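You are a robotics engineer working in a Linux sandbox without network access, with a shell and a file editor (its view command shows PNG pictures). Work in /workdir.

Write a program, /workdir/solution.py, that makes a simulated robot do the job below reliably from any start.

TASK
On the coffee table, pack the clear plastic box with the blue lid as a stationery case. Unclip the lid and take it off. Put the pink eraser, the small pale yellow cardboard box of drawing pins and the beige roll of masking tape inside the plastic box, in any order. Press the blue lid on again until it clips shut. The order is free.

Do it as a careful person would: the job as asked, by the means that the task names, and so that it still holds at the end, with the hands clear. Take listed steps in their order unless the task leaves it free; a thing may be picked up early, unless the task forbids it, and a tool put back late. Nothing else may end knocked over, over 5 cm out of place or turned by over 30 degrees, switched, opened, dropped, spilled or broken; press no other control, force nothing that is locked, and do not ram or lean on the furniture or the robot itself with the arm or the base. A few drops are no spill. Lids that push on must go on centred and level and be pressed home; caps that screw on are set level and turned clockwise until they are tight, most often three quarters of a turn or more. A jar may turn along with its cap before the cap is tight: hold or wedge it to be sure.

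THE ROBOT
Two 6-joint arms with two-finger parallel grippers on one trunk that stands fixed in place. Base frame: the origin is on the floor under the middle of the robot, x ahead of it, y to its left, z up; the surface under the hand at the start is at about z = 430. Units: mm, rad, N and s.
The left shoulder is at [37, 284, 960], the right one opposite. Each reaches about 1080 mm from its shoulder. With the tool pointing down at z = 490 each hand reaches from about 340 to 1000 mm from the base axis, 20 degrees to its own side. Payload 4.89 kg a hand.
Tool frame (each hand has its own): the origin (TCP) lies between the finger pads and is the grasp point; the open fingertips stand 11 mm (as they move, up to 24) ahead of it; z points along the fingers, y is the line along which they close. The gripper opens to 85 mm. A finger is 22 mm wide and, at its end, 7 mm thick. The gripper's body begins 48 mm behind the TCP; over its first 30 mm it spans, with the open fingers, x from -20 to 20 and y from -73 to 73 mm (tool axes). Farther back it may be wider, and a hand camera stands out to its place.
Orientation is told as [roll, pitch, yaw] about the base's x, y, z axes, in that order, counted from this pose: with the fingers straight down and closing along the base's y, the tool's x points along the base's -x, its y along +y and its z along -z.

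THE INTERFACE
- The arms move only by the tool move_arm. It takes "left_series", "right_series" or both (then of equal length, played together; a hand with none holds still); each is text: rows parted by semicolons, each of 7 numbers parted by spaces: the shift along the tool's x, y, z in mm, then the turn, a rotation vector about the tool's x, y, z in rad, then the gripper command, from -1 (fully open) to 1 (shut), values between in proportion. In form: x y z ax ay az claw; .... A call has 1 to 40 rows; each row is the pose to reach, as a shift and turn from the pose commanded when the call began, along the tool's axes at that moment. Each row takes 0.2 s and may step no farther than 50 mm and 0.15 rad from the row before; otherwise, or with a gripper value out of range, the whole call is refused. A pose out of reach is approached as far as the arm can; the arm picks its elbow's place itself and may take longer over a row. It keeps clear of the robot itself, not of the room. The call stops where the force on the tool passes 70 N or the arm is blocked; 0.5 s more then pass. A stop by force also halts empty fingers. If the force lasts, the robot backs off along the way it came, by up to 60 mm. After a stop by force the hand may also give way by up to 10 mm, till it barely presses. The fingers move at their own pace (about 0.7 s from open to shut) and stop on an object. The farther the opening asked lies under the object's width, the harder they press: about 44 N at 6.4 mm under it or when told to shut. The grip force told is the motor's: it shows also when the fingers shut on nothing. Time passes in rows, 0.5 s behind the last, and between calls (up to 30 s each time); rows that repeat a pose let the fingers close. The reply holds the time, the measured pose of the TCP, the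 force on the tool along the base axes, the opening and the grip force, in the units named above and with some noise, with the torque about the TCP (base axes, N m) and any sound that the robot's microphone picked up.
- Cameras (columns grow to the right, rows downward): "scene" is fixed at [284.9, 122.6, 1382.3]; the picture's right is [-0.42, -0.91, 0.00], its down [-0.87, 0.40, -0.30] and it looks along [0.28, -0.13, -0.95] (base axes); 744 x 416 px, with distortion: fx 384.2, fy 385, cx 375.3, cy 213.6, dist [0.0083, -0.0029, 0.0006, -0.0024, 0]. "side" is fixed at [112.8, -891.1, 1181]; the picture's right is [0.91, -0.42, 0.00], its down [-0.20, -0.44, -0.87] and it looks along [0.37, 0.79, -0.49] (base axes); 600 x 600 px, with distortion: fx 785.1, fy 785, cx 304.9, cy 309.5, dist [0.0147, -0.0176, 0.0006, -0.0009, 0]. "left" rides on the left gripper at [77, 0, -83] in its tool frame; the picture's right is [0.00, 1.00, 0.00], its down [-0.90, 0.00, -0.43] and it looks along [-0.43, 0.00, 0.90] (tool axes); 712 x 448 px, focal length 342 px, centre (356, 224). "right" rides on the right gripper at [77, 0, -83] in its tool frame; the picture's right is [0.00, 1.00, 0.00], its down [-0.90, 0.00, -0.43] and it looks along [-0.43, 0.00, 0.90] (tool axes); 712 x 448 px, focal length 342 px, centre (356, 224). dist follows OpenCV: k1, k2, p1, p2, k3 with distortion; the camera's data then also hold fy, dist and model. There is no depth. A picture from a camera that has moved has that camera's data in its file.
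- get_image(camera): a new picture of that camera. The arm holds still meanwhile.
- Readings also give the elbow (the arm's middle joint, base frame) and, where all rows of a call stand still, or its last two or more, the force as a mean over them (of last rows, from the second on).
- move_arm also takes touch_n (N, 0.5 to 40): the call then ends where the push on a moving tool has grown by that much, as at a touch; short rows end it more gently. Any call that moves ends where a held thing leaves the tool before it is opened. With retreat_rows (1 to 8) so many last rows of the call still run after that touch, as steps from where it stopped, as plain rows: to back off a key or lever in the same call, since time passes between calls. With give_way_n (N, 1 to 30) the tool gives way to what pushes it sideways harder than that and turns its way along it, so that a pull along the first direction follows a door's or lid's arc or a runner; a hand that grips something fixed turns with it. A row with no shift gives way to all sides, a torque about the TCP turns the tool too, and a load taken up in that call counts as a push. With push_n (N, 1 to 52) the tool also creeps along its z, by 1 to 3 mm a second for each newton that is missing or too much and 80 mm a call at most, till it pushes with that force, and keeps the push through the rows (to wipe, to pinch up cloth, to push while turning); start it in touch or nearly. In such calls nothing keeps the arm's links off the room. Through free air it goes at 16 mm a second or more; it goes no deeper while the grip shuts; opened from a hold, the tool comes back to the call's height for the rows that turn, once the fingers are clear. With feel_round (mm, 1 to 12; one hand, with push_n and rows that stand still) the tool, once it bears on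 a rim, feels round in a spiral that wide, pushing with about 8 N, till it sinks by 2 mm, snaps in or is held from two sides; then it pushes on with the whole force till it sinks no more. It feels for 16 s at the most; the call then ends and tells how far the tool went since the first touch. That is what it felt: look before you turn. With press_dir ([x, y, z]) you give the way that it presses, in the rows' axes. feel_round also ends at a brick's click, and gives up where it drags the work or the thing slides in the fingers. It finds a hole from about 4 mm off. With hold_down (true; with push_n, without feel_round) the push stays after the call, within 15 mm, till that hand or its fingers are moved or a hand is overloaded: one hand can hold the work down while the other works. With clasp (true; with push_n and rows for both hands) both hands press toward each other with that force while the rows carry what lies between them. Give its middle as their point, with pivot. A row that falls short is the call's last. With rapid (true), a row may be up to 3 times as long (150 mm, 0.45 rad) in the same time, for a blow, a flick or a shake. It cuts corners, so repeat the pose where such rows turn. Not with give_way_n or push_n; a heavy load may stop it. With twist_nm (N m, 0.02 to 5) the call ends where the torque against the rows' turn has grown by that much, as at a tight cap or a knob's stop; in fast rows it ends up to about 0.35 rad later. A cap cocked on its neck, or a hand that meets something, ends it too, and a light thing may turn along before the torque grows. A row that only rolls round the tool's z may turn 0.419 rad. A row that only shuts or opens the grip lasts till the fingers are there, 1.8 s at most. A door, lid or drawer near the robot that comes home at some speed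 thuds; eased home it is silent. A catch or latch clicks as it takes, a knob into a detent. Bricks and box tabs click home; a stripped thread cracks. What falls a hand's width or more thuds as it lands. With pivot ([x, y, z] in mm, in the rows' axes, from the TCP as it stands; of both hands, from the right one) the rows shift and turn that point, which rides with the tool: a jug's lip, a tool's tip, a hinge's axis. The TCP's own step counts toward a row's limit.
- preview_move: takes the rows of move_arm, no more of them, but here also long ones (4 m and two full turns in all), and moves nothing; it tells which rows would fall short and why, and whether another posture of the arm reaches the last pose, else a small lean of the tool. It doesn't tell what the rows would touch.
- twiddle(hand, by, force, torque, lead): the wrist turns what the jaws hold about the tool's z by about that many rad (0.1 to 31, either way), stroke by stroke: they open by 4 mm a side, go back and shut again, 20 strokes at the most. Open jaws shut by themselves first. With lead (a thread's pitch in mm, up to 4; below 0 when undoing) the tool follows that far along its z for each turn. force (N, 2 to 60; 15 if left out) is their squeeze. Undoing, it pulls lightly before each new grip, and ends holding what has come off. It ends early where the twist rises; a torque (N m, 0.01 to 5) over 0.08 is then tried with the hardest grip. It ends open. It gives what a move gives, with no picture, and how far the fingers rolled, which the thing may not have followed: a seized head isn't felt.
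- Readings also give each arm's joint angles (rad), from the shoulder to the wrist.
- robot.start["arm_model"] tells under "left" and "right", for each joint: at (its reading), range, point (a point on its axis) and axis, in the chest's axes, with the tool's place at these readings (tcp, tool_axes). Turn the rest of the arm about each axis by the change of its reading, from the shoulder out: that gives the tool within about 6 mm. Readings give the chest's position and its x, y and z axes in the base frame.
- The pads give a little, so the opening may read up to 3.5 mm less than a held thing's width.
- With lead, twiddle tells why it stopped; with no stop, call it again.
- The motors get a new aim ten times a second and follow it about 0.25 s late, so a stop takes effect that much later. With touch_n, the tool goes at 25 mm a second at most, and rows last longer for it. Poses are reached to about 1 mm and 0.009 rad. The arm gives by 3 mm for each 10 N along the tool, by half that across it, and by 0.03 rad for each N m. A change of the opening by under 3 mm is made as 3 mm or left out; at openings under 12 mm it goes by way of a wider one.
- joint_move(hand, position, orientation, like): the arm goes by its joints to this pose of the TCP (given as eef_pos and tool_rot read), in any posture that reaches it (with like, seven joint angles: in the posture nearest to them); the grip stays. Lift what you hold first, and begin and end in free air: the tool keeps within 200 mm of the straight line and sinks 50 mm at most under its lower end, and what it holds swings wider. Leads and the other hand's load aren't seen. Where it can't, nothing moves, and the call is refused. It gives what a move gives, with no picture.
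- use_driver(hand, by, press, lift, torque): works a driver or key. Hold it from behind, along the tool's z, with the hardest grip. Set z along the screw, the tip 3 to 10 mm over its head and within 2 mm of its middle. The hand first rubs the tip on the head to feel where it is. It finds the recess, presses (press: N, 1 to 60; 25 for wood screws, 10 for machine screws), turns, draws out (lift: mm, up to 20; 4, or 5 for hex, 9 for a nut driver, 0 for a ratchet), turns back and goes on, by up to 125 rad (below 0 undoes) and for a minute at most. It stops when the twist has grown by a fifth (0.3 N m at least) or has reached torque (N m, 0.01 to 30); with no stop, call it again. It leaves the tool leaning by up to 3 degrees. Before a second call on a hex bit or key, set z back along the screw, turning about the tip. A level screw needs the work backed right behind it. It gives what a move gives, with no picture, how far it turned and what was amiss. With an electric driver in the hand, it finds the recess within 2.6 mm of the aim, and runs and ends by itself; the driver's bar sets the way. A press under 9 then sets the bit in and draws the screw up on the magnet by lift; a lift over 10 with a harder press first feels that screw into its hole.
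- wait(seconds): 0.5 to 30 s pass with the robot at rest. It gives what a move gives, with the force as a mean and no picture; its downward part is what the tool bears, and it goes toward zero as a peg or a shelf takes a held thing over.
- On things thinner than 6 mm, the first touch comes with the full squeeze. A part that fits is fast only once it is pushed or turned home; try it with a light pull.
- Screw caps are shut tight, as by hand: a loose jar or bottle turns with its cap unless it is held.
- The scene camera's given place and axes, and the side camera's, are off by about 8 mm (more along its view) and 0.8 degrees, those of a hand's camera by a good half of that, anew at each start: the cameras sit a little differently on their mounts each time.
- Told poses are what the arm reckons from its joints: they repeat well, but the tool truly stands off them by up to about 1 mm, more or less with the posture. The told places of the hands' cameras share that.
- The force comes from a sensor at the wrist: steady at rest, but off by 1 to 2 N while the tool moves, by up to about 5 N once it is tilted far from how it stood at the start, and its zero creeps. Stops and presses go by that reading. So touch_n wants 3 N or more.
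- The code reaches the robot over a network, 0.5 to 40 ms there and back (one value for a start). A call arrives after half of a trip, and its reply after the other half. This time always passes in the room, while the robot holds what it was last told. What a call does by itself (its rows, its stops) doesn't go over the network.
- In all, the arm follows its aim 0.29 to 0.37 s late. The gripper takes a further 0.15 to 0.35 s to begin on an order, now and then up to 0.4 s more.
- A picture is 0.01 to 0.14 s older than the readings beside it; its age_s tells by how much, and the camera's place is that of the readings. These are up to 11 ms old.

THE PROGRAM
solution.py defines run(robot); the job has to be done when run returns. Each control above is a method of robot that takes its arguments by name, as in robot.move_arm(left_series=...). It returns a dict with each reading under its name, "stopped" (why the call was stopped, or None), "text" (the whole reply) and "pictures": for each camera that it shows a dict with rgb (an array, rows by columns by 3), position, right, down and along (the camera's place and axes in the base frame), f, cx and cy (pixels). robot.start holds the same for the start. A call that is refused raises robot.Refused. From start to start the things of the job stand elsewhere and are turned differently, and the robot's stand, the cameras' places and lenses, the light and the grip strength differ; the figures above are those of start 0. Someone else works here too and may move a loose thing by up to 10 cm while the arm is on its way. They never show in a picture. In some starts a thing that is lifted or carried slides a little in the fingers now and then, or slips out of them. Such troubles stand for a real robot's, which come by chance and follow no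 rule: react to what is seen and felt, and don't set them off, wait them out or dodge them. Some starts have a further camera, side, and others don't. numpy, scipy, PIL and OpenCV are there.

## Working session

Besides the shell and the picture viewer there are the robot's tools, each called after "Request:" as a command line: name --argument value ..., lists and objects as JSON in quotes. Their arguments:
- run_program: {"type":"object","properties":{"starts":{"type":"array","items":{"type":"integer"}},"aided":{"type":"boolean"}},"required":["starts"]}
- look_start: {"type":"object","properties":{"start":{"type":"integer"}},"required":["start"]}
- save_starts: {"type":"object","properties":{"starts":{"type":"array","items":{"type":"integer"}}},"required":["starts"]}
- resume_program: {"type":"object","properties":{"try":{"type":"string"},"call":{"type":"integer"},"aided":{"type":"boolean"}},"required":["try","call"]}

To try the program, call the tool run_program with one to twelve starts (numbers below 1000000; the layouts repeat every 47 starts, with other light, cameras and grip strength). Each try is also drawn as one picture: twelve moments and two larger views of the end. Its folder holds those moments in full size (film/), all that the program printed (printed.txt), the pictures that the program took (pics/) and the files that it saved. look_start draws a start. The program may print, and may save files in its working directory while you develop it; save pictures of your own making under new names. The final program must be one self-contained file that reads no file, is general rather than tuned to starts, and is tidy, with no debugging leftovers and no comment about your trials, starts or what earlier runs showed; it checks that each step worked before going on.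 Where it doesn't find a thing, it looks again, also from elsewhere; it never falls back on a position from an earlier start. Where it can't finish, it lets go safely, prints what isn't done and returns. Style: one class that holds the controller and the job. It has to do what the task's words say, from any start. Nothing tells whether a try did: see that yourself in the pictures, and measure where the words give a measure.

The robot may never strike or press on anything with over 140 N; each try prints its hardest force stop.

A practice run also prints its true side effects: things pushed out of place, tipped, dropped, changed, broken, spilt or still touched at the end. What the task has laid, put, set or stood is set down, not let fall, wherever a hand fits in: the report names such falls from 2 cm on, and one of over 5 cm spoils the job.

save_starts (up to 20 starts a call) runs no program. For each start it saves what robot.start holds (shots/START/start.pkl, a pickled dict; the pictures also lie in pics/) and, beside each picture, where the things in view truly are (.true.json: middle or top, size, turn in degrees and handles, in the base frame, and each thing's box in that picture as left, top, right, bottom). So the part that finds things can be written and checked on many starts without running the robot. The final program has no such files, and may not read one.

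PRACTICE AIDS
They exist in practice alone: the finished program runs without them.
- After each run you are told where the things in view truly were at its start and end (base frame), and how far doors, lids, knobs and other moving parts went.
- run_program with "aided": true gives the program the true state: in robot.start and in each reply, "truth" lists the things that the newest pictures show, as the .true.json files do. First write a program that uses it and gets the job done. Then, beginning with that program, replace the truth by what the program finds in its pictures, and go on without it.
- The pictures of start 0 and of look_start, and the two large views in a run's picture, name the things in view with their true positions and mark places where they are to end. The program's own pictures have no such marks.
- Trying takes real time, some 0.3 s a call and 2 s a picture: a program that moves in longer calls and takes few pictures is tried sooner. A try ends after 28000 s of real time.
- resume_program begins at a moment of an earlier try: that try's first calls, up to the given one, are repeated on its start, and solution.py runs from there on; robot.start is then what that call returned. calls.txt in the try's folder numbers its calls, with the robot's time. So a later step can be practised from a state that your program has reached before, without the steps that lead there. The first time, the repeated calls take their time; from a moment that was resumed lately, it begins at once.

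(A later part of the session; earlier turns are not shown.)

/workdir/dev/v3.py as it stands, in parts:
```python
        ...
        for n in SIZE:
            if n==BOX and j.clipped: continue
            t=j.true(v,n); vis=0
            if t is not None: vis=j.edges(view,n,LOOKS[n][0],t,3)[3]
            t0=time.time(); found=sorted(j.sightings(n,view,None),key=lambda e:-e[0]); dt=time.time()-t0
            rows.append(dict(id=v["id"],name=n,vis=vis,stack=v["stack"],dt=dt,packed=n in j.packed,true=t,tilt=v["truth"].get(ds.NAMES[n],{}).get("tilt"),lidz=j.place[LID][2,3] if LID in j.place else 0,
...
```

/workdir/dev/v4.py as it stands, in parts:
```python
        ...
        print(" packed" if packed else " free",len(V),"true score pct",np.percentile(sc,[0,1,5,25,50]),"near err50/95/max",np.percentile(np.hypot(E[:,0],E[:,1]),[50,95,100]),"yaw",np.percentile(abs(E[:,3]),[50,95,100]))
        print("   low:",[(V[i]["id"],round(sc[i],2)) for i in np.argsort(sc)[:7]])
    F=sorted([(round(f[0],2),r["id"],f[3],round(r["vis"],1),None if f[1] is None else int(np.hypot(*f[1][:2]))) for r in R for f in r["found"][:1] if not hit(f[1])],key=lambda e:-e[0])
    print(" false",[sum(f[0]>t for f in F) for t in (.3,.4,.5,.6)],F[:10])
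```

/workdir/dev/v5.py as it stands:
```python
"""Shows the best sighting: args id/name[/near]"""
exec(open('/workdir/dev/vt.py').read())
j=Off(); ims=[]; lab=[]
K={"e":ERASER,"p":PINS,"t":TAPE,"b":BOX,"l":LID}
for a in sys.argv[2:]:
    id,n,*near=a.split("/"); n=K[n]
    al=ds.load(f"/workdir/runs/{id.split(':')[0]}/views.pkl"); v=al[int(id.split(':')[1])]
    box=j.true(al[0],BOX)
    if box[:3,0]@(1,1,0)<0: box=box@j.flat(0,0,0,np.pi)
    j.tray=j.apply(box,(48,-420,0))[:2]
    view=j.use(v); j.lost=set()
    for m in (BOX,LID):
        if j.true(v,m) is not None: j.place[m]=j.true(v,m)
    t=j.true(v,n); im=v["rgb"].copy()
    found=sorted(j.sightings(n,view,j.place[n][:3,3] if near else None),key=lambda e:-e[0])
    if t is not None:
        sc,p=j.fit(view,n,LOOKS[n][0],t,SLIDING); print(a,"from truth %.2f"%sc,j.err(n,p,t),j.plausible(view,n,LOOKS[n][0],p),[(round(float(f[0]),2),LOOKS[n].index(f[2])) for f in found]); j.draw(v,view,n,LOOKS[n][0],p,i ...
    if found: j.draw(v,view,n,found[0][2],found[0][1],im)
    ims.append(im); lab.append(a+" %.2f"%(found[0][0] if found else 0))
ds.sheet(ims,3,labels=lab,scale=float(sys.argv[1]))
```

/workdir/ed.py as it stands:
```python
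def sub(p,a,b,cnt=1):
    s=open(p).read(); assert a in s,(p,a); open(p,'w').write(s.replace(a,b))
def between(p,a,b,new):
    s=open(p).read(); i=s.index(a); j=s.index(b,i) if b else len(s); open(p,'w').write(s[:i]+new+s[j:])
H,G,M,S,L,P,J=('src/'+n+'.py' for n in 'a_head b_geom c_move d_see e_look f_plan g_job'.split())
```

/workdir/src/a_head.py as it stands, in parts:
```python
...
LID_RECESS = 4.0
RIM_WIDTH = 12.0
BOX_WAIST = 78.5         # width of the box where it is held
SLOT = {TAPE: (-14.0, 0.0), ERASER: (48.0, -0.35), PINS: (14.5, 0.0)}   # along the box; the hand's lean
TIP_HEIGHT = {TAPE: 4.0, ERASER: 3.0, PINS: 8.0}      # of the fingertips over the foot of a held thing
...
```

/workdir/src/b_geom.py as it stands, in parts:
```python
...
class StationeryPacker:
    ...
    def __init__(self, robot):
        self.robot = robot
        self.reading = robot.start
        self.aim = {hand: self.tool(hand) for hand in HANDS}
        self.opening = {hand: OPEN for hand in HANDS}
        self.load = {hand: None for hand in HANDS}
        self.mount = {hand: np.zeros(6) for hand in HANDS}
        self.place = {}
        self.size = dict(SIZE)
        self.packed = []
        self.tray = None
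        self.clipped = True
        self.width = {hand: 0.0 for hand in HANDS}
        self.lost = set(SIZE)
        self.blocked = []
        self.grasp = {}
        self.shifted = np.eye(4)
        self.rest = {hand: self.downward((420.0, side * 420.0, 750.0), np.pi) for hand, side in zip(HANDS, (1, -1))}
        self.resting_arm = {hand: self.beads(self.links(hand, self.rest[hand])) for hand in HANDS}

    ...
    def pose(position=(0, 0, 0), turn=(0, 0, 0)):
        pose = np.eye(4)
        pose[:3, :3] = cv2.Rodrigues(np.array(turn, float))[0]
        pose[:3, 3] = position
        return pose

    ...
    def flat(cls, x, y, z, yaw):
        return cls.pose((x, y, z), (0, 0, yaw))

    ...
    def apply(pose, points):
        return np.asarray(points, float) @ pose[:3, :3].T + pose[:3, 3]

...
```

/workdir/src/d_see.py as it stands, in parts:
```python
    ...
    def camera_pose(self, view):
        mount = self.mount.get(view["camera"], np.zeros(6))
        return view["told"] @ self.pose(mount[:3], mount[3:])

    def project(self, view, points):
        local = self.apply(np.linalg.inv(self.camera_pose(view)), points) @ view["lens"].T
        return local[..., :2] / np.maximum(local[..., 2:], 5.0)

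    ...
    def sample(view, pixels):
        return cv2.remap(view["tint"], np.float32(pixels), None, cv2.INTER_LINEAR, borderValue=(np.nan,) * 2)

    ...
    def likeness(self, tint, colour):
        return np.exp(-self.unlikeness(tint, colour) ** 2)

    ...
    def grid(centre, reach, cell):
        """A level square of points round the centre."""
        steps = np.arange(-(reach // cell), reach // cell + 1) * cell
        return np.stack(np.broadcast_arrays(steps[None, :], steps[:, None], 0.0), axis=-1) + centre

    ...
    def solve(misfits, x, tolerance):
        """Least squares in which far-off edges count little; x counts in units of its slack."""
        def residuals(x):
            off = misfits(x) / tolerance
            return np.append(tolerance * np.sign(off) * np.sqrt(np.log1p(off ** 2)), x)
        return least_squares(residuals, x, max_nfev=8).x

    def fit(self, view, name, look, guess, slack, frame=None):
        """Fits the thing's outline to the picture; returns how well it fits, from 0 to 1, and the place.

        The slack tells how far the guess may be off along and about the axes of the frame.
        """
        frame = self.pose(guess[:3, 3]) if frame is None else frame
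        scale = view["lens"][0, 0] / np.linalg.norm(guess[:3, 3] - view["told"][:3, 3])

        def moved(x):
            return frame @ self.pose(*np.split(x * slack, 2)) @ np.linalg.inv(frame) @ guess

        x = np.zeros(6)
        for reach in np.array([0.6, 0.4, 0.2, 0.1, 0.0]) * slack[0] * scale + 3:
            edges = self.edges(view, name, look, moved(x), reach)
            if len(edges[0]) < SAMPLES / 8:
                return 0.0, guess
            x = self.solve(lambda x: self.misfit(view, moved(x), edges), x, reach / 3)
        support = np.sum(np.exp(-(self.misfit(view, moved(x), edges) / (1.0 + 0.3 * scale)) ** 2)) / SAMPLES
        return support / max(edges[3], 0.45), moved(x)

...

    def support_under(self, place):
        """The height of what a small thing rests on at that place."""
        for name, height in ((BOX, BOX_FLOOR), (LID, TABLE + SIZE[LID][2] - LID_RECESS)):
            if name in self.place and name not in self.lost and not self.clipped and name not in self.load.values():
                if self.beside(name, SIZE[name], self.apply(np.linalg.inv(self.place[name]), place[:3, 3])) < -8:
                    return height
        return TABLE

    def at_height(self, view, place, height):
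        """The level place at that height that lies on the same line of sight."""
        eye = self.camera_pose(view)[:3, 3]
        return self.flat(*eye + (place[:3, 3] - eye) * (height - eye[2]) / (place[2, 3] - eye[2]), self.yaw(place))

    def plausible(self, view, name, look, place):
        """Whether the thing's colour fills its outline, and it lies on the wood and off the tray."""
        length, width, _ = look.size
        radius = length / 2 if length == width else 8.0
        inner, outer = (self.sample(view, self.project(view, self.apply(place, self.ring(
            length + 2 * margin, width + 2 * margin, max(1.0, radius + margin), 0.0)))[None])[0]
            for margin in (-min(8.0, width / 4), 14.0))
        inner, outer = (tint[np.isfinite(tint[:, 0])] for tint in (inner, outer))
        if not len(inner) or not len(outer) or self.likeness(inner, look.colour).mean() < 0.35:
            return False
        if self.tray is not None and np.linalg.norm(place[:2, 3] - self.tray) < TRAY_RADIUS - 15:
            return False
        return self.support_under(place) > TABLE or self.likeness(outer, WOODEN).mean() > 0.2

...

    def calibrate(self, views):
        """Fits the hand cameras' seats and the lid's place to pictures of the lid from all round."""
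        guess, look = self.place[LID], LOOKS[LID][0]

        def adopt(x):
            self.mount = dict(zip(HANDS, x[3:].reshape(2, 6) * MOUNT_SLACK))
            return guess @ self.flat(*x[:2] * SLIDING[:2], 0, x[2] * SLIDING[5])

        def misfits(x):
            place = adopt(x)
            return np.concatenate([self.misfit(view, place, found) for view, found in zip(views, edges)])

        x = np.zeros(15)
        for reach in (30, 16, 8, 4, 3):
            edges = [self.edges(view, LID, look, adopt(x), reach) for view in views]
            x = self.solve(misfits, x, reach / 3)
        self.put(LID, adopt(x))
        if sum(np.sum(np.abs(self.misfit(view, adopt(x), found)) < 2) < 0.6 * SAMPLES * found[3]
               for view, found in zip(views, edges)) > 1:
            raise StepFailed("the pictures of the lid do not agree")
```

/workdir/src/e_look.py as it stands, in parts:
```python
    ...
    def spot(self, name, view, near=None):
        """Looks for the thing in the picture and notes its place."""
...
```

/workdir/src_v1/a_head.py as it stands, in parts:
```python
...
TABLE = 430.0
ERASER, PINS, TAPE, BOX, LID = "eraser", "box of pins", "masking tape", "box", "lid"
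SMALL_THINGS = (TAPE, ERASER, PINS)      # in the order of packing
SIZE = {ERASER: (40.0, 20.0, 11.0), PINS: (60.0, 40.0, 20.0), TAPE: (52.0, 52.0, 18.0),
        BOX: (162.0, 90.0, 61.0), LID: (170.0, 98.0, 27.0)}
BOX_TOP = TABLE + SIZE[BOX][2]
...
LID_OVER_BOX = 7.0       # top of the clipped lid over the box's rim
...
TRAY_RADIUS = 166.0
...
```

View /workdir/v/m.png

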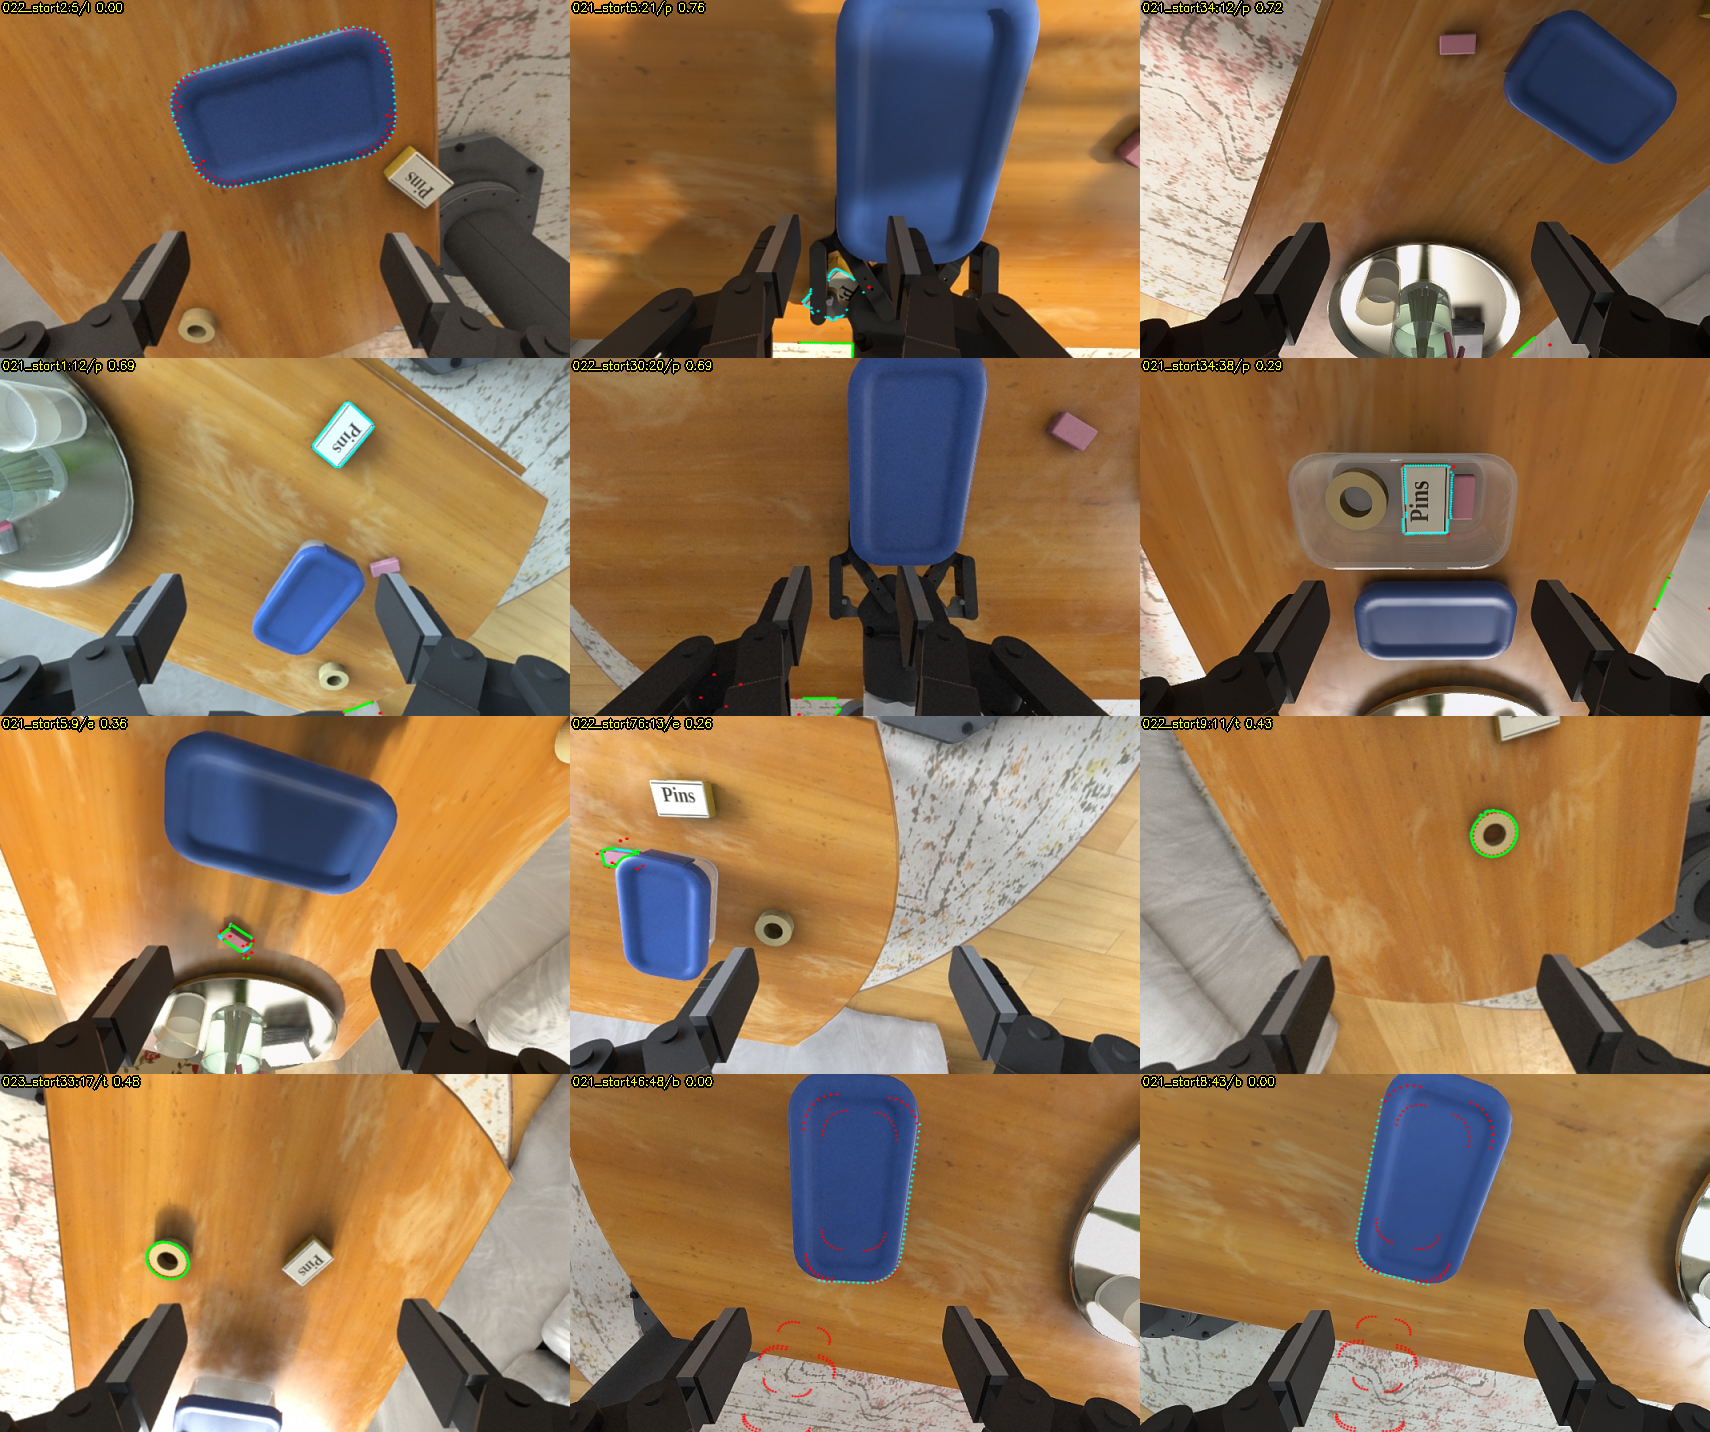

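```bash
cd /workdir && sed -i -E 's/self\.size\[([^]]*\]?)\]( |$|\)|\[|,|:)/self.look[\1].size\2/g' src/*.py && python - <<'EOF'
from ed import *
sub(G,'self.size = dict(SIZE)','self.look = {name: looks[0] for name, looks in LOOKS.items()}')
between(S,'    def fit(self, view','    def support_under','''    def fit(self, view, name, look, guess, slack, hidden, frame=None):
        """Fits the thing's outline to the picture; returns how well it fits, from 0 to 1, and the place.

        The slack tells how far the guess may be off along and about the axes of the frame, and
        hidden what share of the outline may be out of sight.
        """
        frame = self.pose(guess[:3, 3]) if frame is None else frame
        scale = view["lens"][0, 0] / np.linalg.norm(guess[:3, 3] - view["told"][:3, 3])
        local = np.linalg.inv(frame) @ guess

        def moved(x):
            return frame @ self.pose(x[:3] * slack[:3], x[3:] * slack[3:]) @ local

        x = np.zeros(6)
        for reach in np.array([0.6, 0.4, 0.2, 0.1, 0.0]) * slack[0] * scale + 3:
            edges = self.edges(view, name, look, moved(x), reach)
            if len(edges[0]) < SAMPLES / 6:
                return 0.0, guess
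            x = self.solve(lambda x: self.misfit(view, moved(x), edges), x, reach / 3)
        misfit = self.misfit(view, moved(x), edges)
        misfit -= np.clip(np.median(misfit), -1.0, 1.0)
        return np.sum(np.exp(-(misfit / (1.2 + 0.3 * scale)) ** 2)) / SAMPLES / max(edges[3], 1 - hidden), moved(x)

    def zones(self, name, look, yaw):
        """A level grid round a thing at the origin, and which of its points lie on the thing and round it."""
        length, width, _ = look.size
        points = self.grid((0, 0, 0), 0.7 * length + 12, self.cell(look))
        beside = self.beside(name, look.size, self.apply(self.flat(0, 0, 0, -yaw), points))
        inside = (beside < 0) & (beside > (-TAPE_WALL if length == width else -np.inf))
        return points, inside, ~inside & (beside < 12)

    @staticmethod
    def cell(look):
        return 2.0 + look.size[0] / 50

    def guesses(self, view, name, look, centre, reach):
        """Level places round the centre where a patch of the thing's colour and shape shows."""
        length, width, _ = look.size
        points = self.grid(centre, reach + length / 2, self.cell(look))
        colour = np.float32(np.nan_to_num(self.likeness(self.sample(view, self.project(view, points)), look.colour)))
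        yaws = [0.0] if length == width else np.radians(np.arange(0, 180, 12))
        scores = []
        for yaw in yaws:
            _, inside, around = self.zones(name, look, yaw)
            scores.append(cv2.filter2D(colour, -1, np.float32(inside / inside.sum() - around / around.sum())))
        best, found = np.max(scores, axis=0), []
        for _ in range(4):
            peak = np.unravel_index(best.argmax(), best.shape)
            if best[peak] > 0.1:
                found.append(self.flat(*points[peak], yaws[np.argmax([score[peak] for score in scores])]))
            best[np.linalg.norm(points - points[peak], axis=-1) < 0.8 * length] = 0
        return found

''')
between(S,'    def plausible','    def calibrate','''    def plausible(self, view, name, look, place, on_wood):
        """Whether the thing's colour fills its outline, and it lies off the tray with wood round it."""
        points, inside, around = self.zones(name, look, 0.0)
        tint = self.sample(view, self.project(view, self.apply(place, points)))
        inner, outer = (tint[zone & np.isfinite(tint[..., 0])] for zone in (inside, around))
        if not len(inner) or not len(outer) or self.likeness(inner, look.colour).mean() < 0.35:
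            return False
        if self.tray is not None and np.linalg.norm(place[:2, 3] - self.tray) < TRAY_RADIUS - 15:
            return False
        return not on_wood or self.support_under(place) > TABLE or self.likeness(outer, WOODEN).mean() > 0.2

    def sightings(self, view, name, look, near):
        """Yields how well and where the picture shows the thing, for each likely spot."""
        eye = self.camera_pose(view)
        middle = eye[:3, 3] + eye[:3, 2] * (TABLE - eye[2, 3]) / min(eye[2, 2], -0.3)
        centre, reach = (middle, min(700.0, 1.2 * (eye[2, 3] - TABLE))) if near is None else (near, 125.0)
        tops = [TABLE + look.size[2]]
        if name == LID:
            tops = [BOX_TOP + LID_OVER_BOX] + tops * (not self.clipped)
        guesses = [(guess, False) for top in tops
                   for guess in self.guesses(view, name, look, np.append(centre[:2], top), reach)]
        if near is not None and look is self.look[name] and name not in self.lost:
            guesses.append((self.place[name], True))
        for guess, known in guesses:
            if name in SMALL_THINGS:
                guess = self.at_height(view, guess, self.support_under(guess) + look.size[2])
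            score, place = self.fit(view, name, look, guess, SLIDING, 0.55 if known else 0.15)
            if score > 0.2 and self.plausible(view, name, look, place, not known):
                yield score, place

''')
sub(H,'RIM_WIDTH = 12.0\n','RIM_WIDTH = 12.0\nTAPE_WALL = 13.5\n')
sub('dev/v3.py','found=sorted(j.sightings(n,view,None),key=lambda e:-e[0])','found=sorted([(*e,LOOKS[n][0]) for e in j.sightings(view,n,LOOKS[n][0],None)],key=lambda e:-e[0])')
sub('dev/v3.py','if n==BOX and j.clipped: continue','if n==BOX and (j.clipped or j.place[LID][2,3]>480): continue')
sub('dev/v5.py','found=sorted(j.sightings(n,view,j.place[n][:3,3] if near else None),key=lambda e:-e[0])','found=sorted([(*e,l) for l in LOOKS[n][:1] for e in j.sightings(view,n,l,j.place[n][:3,3] if near else None)],key=lambda e:-e[0])')
sub('dev/v5.py','t,SLIDING)','t,SLIDING,.55)'); sub('dev/v5.py','LOOKS[n][0],p),[','LOOKS[n][0],p,True),[')
sub('dev/v4.py','round(sc[i],2)','round(float(sc[i]),2)'); sub('dev/v4.py','round(f[0],2),r["id"],f[3],round(r["vis"],1)','round(float(f[0]),2),r["id"],round(float(r["vis"]),1)'); sub('dev/v4.py','[sum(f[0]>t for f in F)','[int(sum(f[0]>t for f in F))')
EOF
grep -n "self.size" src/*.py; export OMP_NUM_THREADS=1 OPENBLAS_NUM_THREADS=1; time ( python dev/v3.py 0 02[23] & python dev/v3.py 1 02[23]; wait ); python dev/v4.py
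```

```text
== box 225 time 0.04
 free 50 true score pct [0.   0.36 0.77 0.92 0.95] near err50/95/max [1.5  2.37 2.61] yaw [0.24 0.62 0.89]
   low: [('022_start30:41', 0.0), ('023_start0:35', 0.74), ('023_start33:27', 0.77), ('023_start1:35', 0.77), ('022_start33:27', 0.77), ('023_start36:29', 0.85), ('023_start7:43', 0.89)]
 false [5, 1, 1, 0] [(0.51, '023_start36:25', 0.7, 37), (0.34, '022_start30:36', 0.0, 442), (0.31, '022_start30:28', 0.4, 12), (0.31, '022_start41:34', 0.0, 480), (0.31, '023_start9:49', 0.6, 52), (0.3, '023_start9:46', 0.6, 52), (0.28, '023_start9:48', 0.6, 53), (0.28, '023_start7:45', 0.3, 67), (0.27, '022_start30:23', 0.3, 51), (0.27, '023_start9:47', 0.6, 53)]
== box of pins 628 time 0.13
 free 185 true score pct [0.6  0.6  0.82 0.95 0.97] near err50/95/max [1.31 2.28 3.1 ] yaw [0.2  0.51 0.89]
   low: [('022_start37:20', 0.6), ('023_start37:20', 0.6), ('022_start2:8', 0.61), ('022_start2:7', 0.62), ('023_start37:9', 0.65), ('022_start37:9', 0.66), ('022_start30:23', 0.66)]
 packed 33 true score pct [0. 0. 0. 0. 0.] near err50/95/max [2.72 9.04 9.74] yaw [0.26 3.4  3.74]
   low: [('022_start30:40', 0.0), ('022_start41:37', 0.0), ('023_start0:35', 0.0), ('023_start0:39', 0.0), ('023_start0:43', 0.0), ('023_start0:42', 0.0), ('023_start0:41', 0.0)]
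 false [247, 64, 4, 2] [(0.98, '022_start30:35', 0.8, 16), (0.63, '023_start36:38', 0.6, 13), (0.52, '022_start76:31', 0.7, 12), (0.51, '023_start7:45', 0.6, 13), (0.5, '022_start30:20', 0.0, 243), (0.5, '023_start0:40', 1.0, 12), (0.5, '023_start12:11', 0.0, 399), (0.5, '023_start36:14', 0.0, 455), (0.49, '022_start30:16', 0.0, 694), (0.49, '023_start0:44', 1.0, 12)]
== eraser 628 time 0.12
 free 190 true score pct [0.   0.   0.   0.84 0.9 ] near err50/95/max [0.82 1.9  2.66] yaw [0.41 0.68 1.03]
   low: [('022_start76:27', 0.0), ('022_start76:20', 0.0), ('022_start76:9', 0.0), ('023_start0:23', 0.0), ('022_start76:13', 0.0), ('022_start33:27', 0.0), ('023_start12:26', 0.0)]
 packed 64 true score pct [0.   0.   0.3  0.52 0.74] near err50/95/max [0.93 2.87 6.12] yaw [0.77 1.38 3.21]
   low: [('022_start50:36', 0.0), ('023_start33:40', 0.0), ('022_start50:37', 0.0), ('023_start36:39', 0.27), ('023_start0:40', 0.43), ('023_start0:44', 0.43), ('023_start0:42', 0.44)]
 false [22, 10, 5, 2] [(0.73, '023_start33:29', 1.0, 14), (0.7, '022_start33:29', 0.5, 14), (0.57, '022_start50:16', 0.0, 706), (0.56, '022_start76:9', 1.0, 12), (0.51, '022_start50:36', 1.0, 23), (0.48, '022_start50:21', 0.7, 15), (0.47, '022_start30:17', 0.1, 608), (0.46, '022_start76:18', 0.5, 16), (0.44, '022_start2:17', 0.1, 545), (0.42, '023_start0:17', 0.1, 576)]
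== lid 628 time 0.08
 free 196 true score pct [0.6  0.7  0.81 0.91 0.95] near err50/95/max [0.79 1.68 2.35] yaw [0.14 0.42 0.63]
   low: [('023_start1:35', 0.6), ('023_start1:27', 0.64), ('023_start1:36', 0.7), ('023_start36:16', 0.75), ('023_start36:8', 0.75), ('023_start0:13', 0.78), ('022_start1:20', 0.79)]
 false [15, 6, 1, 0] [(0.55, '023_start0:39', 0.8, 1), (0.44, '023_start0:40', 0.9, 1), (0.43, '023_start0:41', 0.9, 1), (0.43, '023_start0:42', 0.9, 1), (0.43, '023_start0:43', 0.9, 1), (0.43, '023_start0:44', 0.9, 1), (0.34, '023_start0:32', 0.6, 49), (0.33, '022_start30:16', 0.0, 632), (0.32, '022_start41:24', 0.5, 17), (0.32, '023_start37:27', 0.6, 49)]
== masking tape 628 time 0.07
 free 168 true score pct [0.   0.63 0.66 0.83 0.9 ] near err50/95/max [1.07 1.8  2.34] yaw [0. 0. 0.]
   low: [('023_start9:27', 0.0), ('023_start0:5', 0.62), ('023_start0:14', 0.63), ('023_start33:20', 0.63), ('022_start50:8', 0.65), ('023_start0:20', 0.66), ('022_start1:6', 0.66)]
 packed 79 true score pct [0.   0.28 0.44 0.59 0.77] near err50/95/max [1.01 1.84 2.18] yaw [0. 0. 0.]
   low: [('023_start0:36', 0.0), ('022_start37:39', 0.36), ('022_start33:28', 0.39), ('023_start33:28', 0.4), ('022_start30:31', 0.44), ('023_start33:40', 0.46), ('022_start76:36', 0.47)]
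 false [25, 10, 2, 2] [(0.9, '023_start9:27', 0.9, 19), (0.61, '023_start0:8', 0.6, 16), (0.47, '022_start76:39', 0.5, 14), (0.46, '022_start2:12', 0.4, 25), (0.45, '022_start1:19', 0.3, 32), (0.44, '023_start1:10', 0.4, 16), (0.44, '023_start33:7', 0.7, 16), (0.43, '022_start1:10', 0.4, 16), (0.42, '022_start37:12', 0.7, 28), (0.41, '023_start1:19', 0.3, 32)]
real	2m35.884s
user	4m39.211s
sys	0m0.551s
```

```bash
cd /workdir && wc -l src/*.py dev/*.py && cat src/a_head.py src/b_geom.py
```

```text
    59 src/a_head.py
   176 src/b_geom.py
   132 src/c_move.py
   241 src/d_see.py
   114 src/e_look.py
   155 src/f_plan.py
   334 src/g_job.py
    56 dev/aid.py
   107 dev/base.py
    42 dev/colstat.py
    17 dev/e1.py
    22 dev/e10.py
    22 dev/e2.py
    19 dev/e3.py
    27 dev/e4.py
    44 dev/e5.py
    22 dev/e6.py
    28 dev/e7.py
    43 dev/e8.py
    53 dev/e9.py
    58 dev/log.py
    12 dev/off.py
    58 dev/shape.py
    36 dev/shape2.py
    13 dev/shape3.py
    32 dev/shape4.py
    18 dev/t1.py
    36 dev/t2.py
     7 dev/t3.py
    14 dev/t_hold.py
    13 dev/t_kin.py
    23 dev/t_stage.py
    11 dev/v1.py
    12 dev/v2.py
    25 dev/v3.py
    15 dev/v4.py
    20 dev/v5.py
    34 dev/vt.py
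    47 dev/x1.py
  2197 total
"""Packs the eraser, the drawing pins and the masking tape into the clip box and shuts it.

Lengths are in mm, forces in N. A pose is a 4 x 4 matrix in the base frame. Box and lid have
their x along the long side and their origin in the middle of their top.
"""
import collections
import contextlib
import itertools

import cv2
import numpy as np
from scipy.optimize import least_squares
from scipy.spatial.distance import cdist
from scipy.spatial.transform import Rotation

HANDS = ("left", "right")
OTHER = {"left": "right", "right": "left"}
UP = np.array([0.0, 0.0, 1.0])
TABLE = 430.0
ERASER, PINS, TAPE, BOX, LID = "eraser", "box of pins", "masking tape", "box", "lid"
SMALL_THINGS = (TAPE, ERASER, PINS)      # in the order of packing
SIZE = {ERASER: (40.0, 20.0, 11.0), PINS: (60.0, 40.0, 20.0), TAPE: (52.0, 52.0, 18.0),
        BOX: (162.0, 90.0, 61.0), LID: (170.0, 98.0, 27.0)}
BOX_TOP = TABLE + SIZE[BOX][2]
BOX_FLOOR = TABLE + 4.0
BOX_END = 70.0           # from the middle of the box's floor to its end wall
LID_OVER_BOX = 7.0       # top of the clipped lid over the box's rim
LID_RIM = 42.8           # from the lid's middle to the middle of its raised long rim
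LID_RECESS = 4.0
RIM_WIDTH = 12.0
TAPE_WALL = 13.5
BOX_WAIST = 78.5         # width of the box where it is held
SLOT = {TAPE: (-14.0, 0.0), ERASER: (48.0, -0.35), PINS: (14.5, 0.0)}   # along the box; the hand's lean
TIP_HEIGHT = {TAPE: 4.0, ERASER: 3.0, PINS: 8.0}      # of the fingertips over the foot of a held thing
LOOK_PAST = 95.0         # the held lid is this far aside while the box is looked at
OPEN = 85.0
PINCH_OPENING = 40.0
SQUEEZE = 3.0
CARRY_HEIGHT = BOX_TOP + 16.0
TRAVEL_HEIGHT = 580.0
TRAY_RADIUS = 166.0
FOREARM_END = 72.0       # how far the forearm stands out beyond the wrist's first axis
MOST_PRESS = 52.0
TRIES = 6

# A colour is log(G/R), doubled, and log(B/G), both less those of the wood, and a tolerance.
WOOD = (-0.37, -0.66)
PINK, WHITE, YELLOW = (0.06, 0.76, 0.35), (0.7, 0.6, 0.28), (0.4, -0.4, 0.35)
WOODEN = (0.0, 0.0, 0.35)
BEIGE, BLUE, MILKY = (0.54, 0.32, 0.25), (1.38, 1.14, 1.0), (0.44, 0.54, 0.38)
Look = collections.namedtuple("Look", "size colour top_only", defaults=[False])
LOOKS = {ERASER: [Look(SIZE[ERASER], PINK), Look((40.0, 11.0, 20.0), PINK)],      # the usual way up first
         PINS: [Look(SIZE[PINS], WHITE, True), Look(SIZE[PINS], YELLOW), Look((60.0, 20.0, 40.0), YELLOW)],
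         TAPE: [Look(SIZE[TAPE], BEIGE, True), Look((52.0, 18.0, 52.0), BEIGE)],
         BOX: [Look(SIZE[BOX], MILKY)], LID: [Look(SIZE[LID], BLUE)]}
SAMPLES = 96             # points round an outline
SLIDING = np.array([15.0, 15.0, 0.0, 0.0, 0.0, 0.3])      # how far a guess may be off, in mm and rad
MOUNT_SLACK = np.array([1.5, 1.5, 3.0, 0.003, 0.003, 0.003])
TUMBLING = np.array([20.0, 20.0, 25.0, 0.4, 0.4, 0.3])


class StepFailed(Exception):
    """A step did not work out; it may be tried again."""


class StationeryPacker:
    """Controller and job."""

    def __init__(self, robot):
        self.robot = robot
        self.reading = robot.start
        self.aim = {hand: self.tool(hand) for hand in HANDS}
        self.opening = {hand: OPEN for hand in HANDS}
        self.load = {hand: None for hand in HANDS}
        self.mount = {hand: np.zeros(6) for hand in HANDS}
        self.place = {}
        self.look = {name: looks[0] for name, looks in LOOKS.items()}
        self.packed = []
        self.tray = None
        self.clipped = True
        self.width = {hand: 0.0 for hand in HANDS}
        self.lost = set(SIZE)
        self.blocked = []
        self.grasp = {}
        self.shifted = np.eye(4)
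        self.rest = {hand: self.downward((420.0, side * 420.0, 750.0), np.pi) for hand, side in zip(HANDS, (1, -1))}
        self.resting_arm = {hand: self.beads(self.links(hand, self.rest[hand])) for hand in HANDS}

    # ------------------------------------------------------------------ poses

    @staticmethod
    def pose(position=(0, 0, 0), turn=(0, 0, 0)):
        pose = np.eye(4)
        pose[:3, :3] = cv2.Rodrigues(np.array(turn, float))[0]
        pose[:3, 3] = position
        return pose

    @classmethod
    def flat(cls, x, y, z, yaw):
        return cls.pose((x, y, z), (0, 0, yaw))

    @classmethod
    def downward(cls, position, yaw=0.0):
        """Fingers straight down, the camera on the side that the yaw points to."""
        return cls.pose(position, (0, 0, yaw)) @ np.diag([1.0, -1.0, -1.0, 1.0])

    @classmethod
    def raised(cls, pose, height):
        return cls.pose(UP * height) @ pose

    @classmethod
    def backed(cls, pose, distance):
        return pose @ cls.pose(-UP * distance)

    @staticmethod
    def apply(pose, points):
        return np.asarray(points, float) @ pose[:3, :3].T + pose[:3, 3]

    @staticmethod
    def yaw(pose):
        return np.arctan2(pose[1, 0], pose[0, 0])

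    @staticmethod
    def apart(a, b):
        """Distance and angle between two poses."""
        cosine = (np.trace(a[:3, :3].T @ b[:3, :3]) - 1) / 2
        return np.linalg.norm(a[:3, 3] - b[:3, 3]), np.arccos(np.clip(cosine, -1, 1))

    @staticmethod
    def fingertip(opening):
        """How far the fingertips stand ahead of the TCP."""
        return np.interp(opening, [0, 20, 40, 55, 70, 85], [23.8, 24.1, 22.4, 19.9, 16.2, 11.0])

    # ------------------------------------------------------------------ arm model

    def wrist(self, hand, position, direction):
        """Wrist centre, the arm plane's forward and normal directions, and joint 5's axis."""
        side = 1.0 if hand == "right" else -1.0
        centre = position - 242.0 * direction
        offset = centre[:2] - (60.0, -420.0 * side)
        pan = np.arctan2(offset[1], offset[0]) - side * np.arcsin(min(1.0, 134.0 / np.hypot(*offset)))
        forward = np.array([np.cos(pan), np.sin(pan), 0.0])
        normal = np.array([-forward[1], forward[0], 0.0])
        axis = np.cross(direction, normal)
        return centre, forward, normal, axis / np.linalg.norm(axis)

    def roll(self, hand, pose):
        """The angle of the last joint."""
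        axis = self.wrist(hand, pose[:3, 3], pose[:3, 2])[3]
        return np.arctan2(axis @ pose[:3, 1], -axis @ pose[:3, 0])

    def links(self, hand, pose):
        """The arm as capsules (start, end, radius), or None where the pose is out of reach."""
        side = 1.0 if hand == "right" else -1.0
        upper, fore = 425.0, 392.0
        shoulder = np.array([60.0, -420.0 * side, 960.0])
        centre, forward, normal, axis = self.wrist(hand, pose[:3, 3], pose[:3, 2])
        inner = centre - 100.0 * axis
        out, up = (inner - shoulder) @ forward, inner[2] - shoulder[2]
        span = np.hypot(out, up)
        if not 230.0 < span < upper + fore - 8.0 or abs(self.roll(hand, pose)) > 2.99:
            return None
        bend = np.arccos((span ** 2 - upper ** 2 - fore ** 2) / (2 * upper * fore))
        lift = np.arctan2(out, up) - np.arctan2(fore * np.sin(bend), upper + fore * np.cos(bend))
        if lift > 1.92 or lift + bend + np.arctan2(axis[2], axis @ forward) > 4.7:
            return None
        elbow = shoulder + upper * (np.sin(lift) * forward + np.cos(lift) * UP) + 7.0 * side * normal
        outer = inner - 127.0 * side * normal
        camera = self.apply(pose, (77.0, 0.0, -90.0))
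        palm = self.apply(pose, (0.0, 0.0, -85.0))
        return [(elbow, outer, 45.0), (outer - 25.0 * side * normal, inner, 45.0),
                (inner - 20.0 * axis, centre, 43.0), (centre - 20.0 * pose[:3, 2], palm, 43.0),
                (camera, palm, 25.0), (palm, pose[:3, 3], 35.0)]

    @staticmethod
    def beads(links):
        """Points along the links, and their radii."""
        share = np.linspace(0, 1, 6)[:, None]
        return np.vstack([a + share * (b - a) for a, b, _ in links]), np.repeat([link[2] for link in links], 6)

    def arm_room(self, hand, pose):
        """Room from the arm to the table, the flowers and the resting other arm; -inf out of reach."""
        links = self.links(hand, pose)
        if links is None:
            return -np.inf
        points, radii = self.beads(links)
        other_points, other_radii = self.resting_arm[OTHER[hand]]
        room = (cdist(points, other_points) - other_radii).min(axis=1) - 25.0
        if self.tray is not None:
            spread = np.interp(points[:, 2] - TABLE, [90, 130, 190, 370], [150, 95, 95, 158])
            beside = np.linalg.norm(points[:, :2] - self.tray, axis=1) - spread
            room = np.minimum(room, np.maximum(beside, points[:, 2] - TABLE - 495))
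        return float(min(np.min(room - radii), links[0][1][2] - FOREARM_END - TABLE))

    def room_along(self, hand, poses):
        return min(self.arm_room(hand, pose) for pose in poses)

    def finger(self, opening):
        """Points round the finger on the side of the tool's y, with its links."""
        half = opening / 2
        sections = [(0, 11, half, half + 8), (18, 11, half, half + 10), (30, 14, half, half + 16),
                    (40, 19, half, half + 27), (48, 19, half, half + 32), (62, 20, min(half, 30), max(half + 32, 62))]
        return np.array([(i * x, y, self.fingertip(opening) - back)
                         for back, x, *ys in sections for i in (-1, 0, 1) for y in ys])

    def gripper_room(self, pose, opening, ignore=()):
        """Room between the gripper and the things on the table."""
        finger = self.finger(opening)
        palm = [(x, 0.0, self.fingertip(opening) - 62) for x in (-20, 20)]
        return self.room_for(self.apply(pose, np.vstack([finger, finger * (1, -1, 1), palm])), ignore)

    @staticmethod
    def beside(name, size, points):
        """How far points, given in the thing's frame, lie outside its footprint."""
        length, width, _ = size
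        radius = 26.0 if name in (BOX, LID) or length == width else 0.0
        over = np.abs(points[..., :2]) - (length / 2 - radius, width / 2 - radius)
        return np.linalg.norm(np.maximum(over, 0), axis=-1) + np.minimum(over.max(axis=-1), 0) - radius

    def distance(self, name, place, points):
        """Least distance from the points to a thing at that place, or to the space under it."""
        local = self.apply(np.linalg.inv(place), points)
        return np.maximum(self.beside(name, self.look[name].size, local), local[:, 2]).min()

    def room_for(self, points, ignore=()):
        """Least distance from the points to the things on the table."""
        absent = (*ignore, *self.packed, *self.lost, *self.load.values())
        rooms = [self.distance(name, place, points) for name, place in self.place.items() if name not in absent]
        if self.tray is not None:
            beside = np.linalg.norm(points[:, :2] - self.tray, axis=1) - TRAY_RADIUS
            rooms.append(np.maximum(beside, points[:, 2] - TABLE - 23.0).min())
        return min(rooms, default=np.inf)

    def is_round(self, name):
        return name == TAPE and self.look[TAPE].size == SIZE[TAPE]
```

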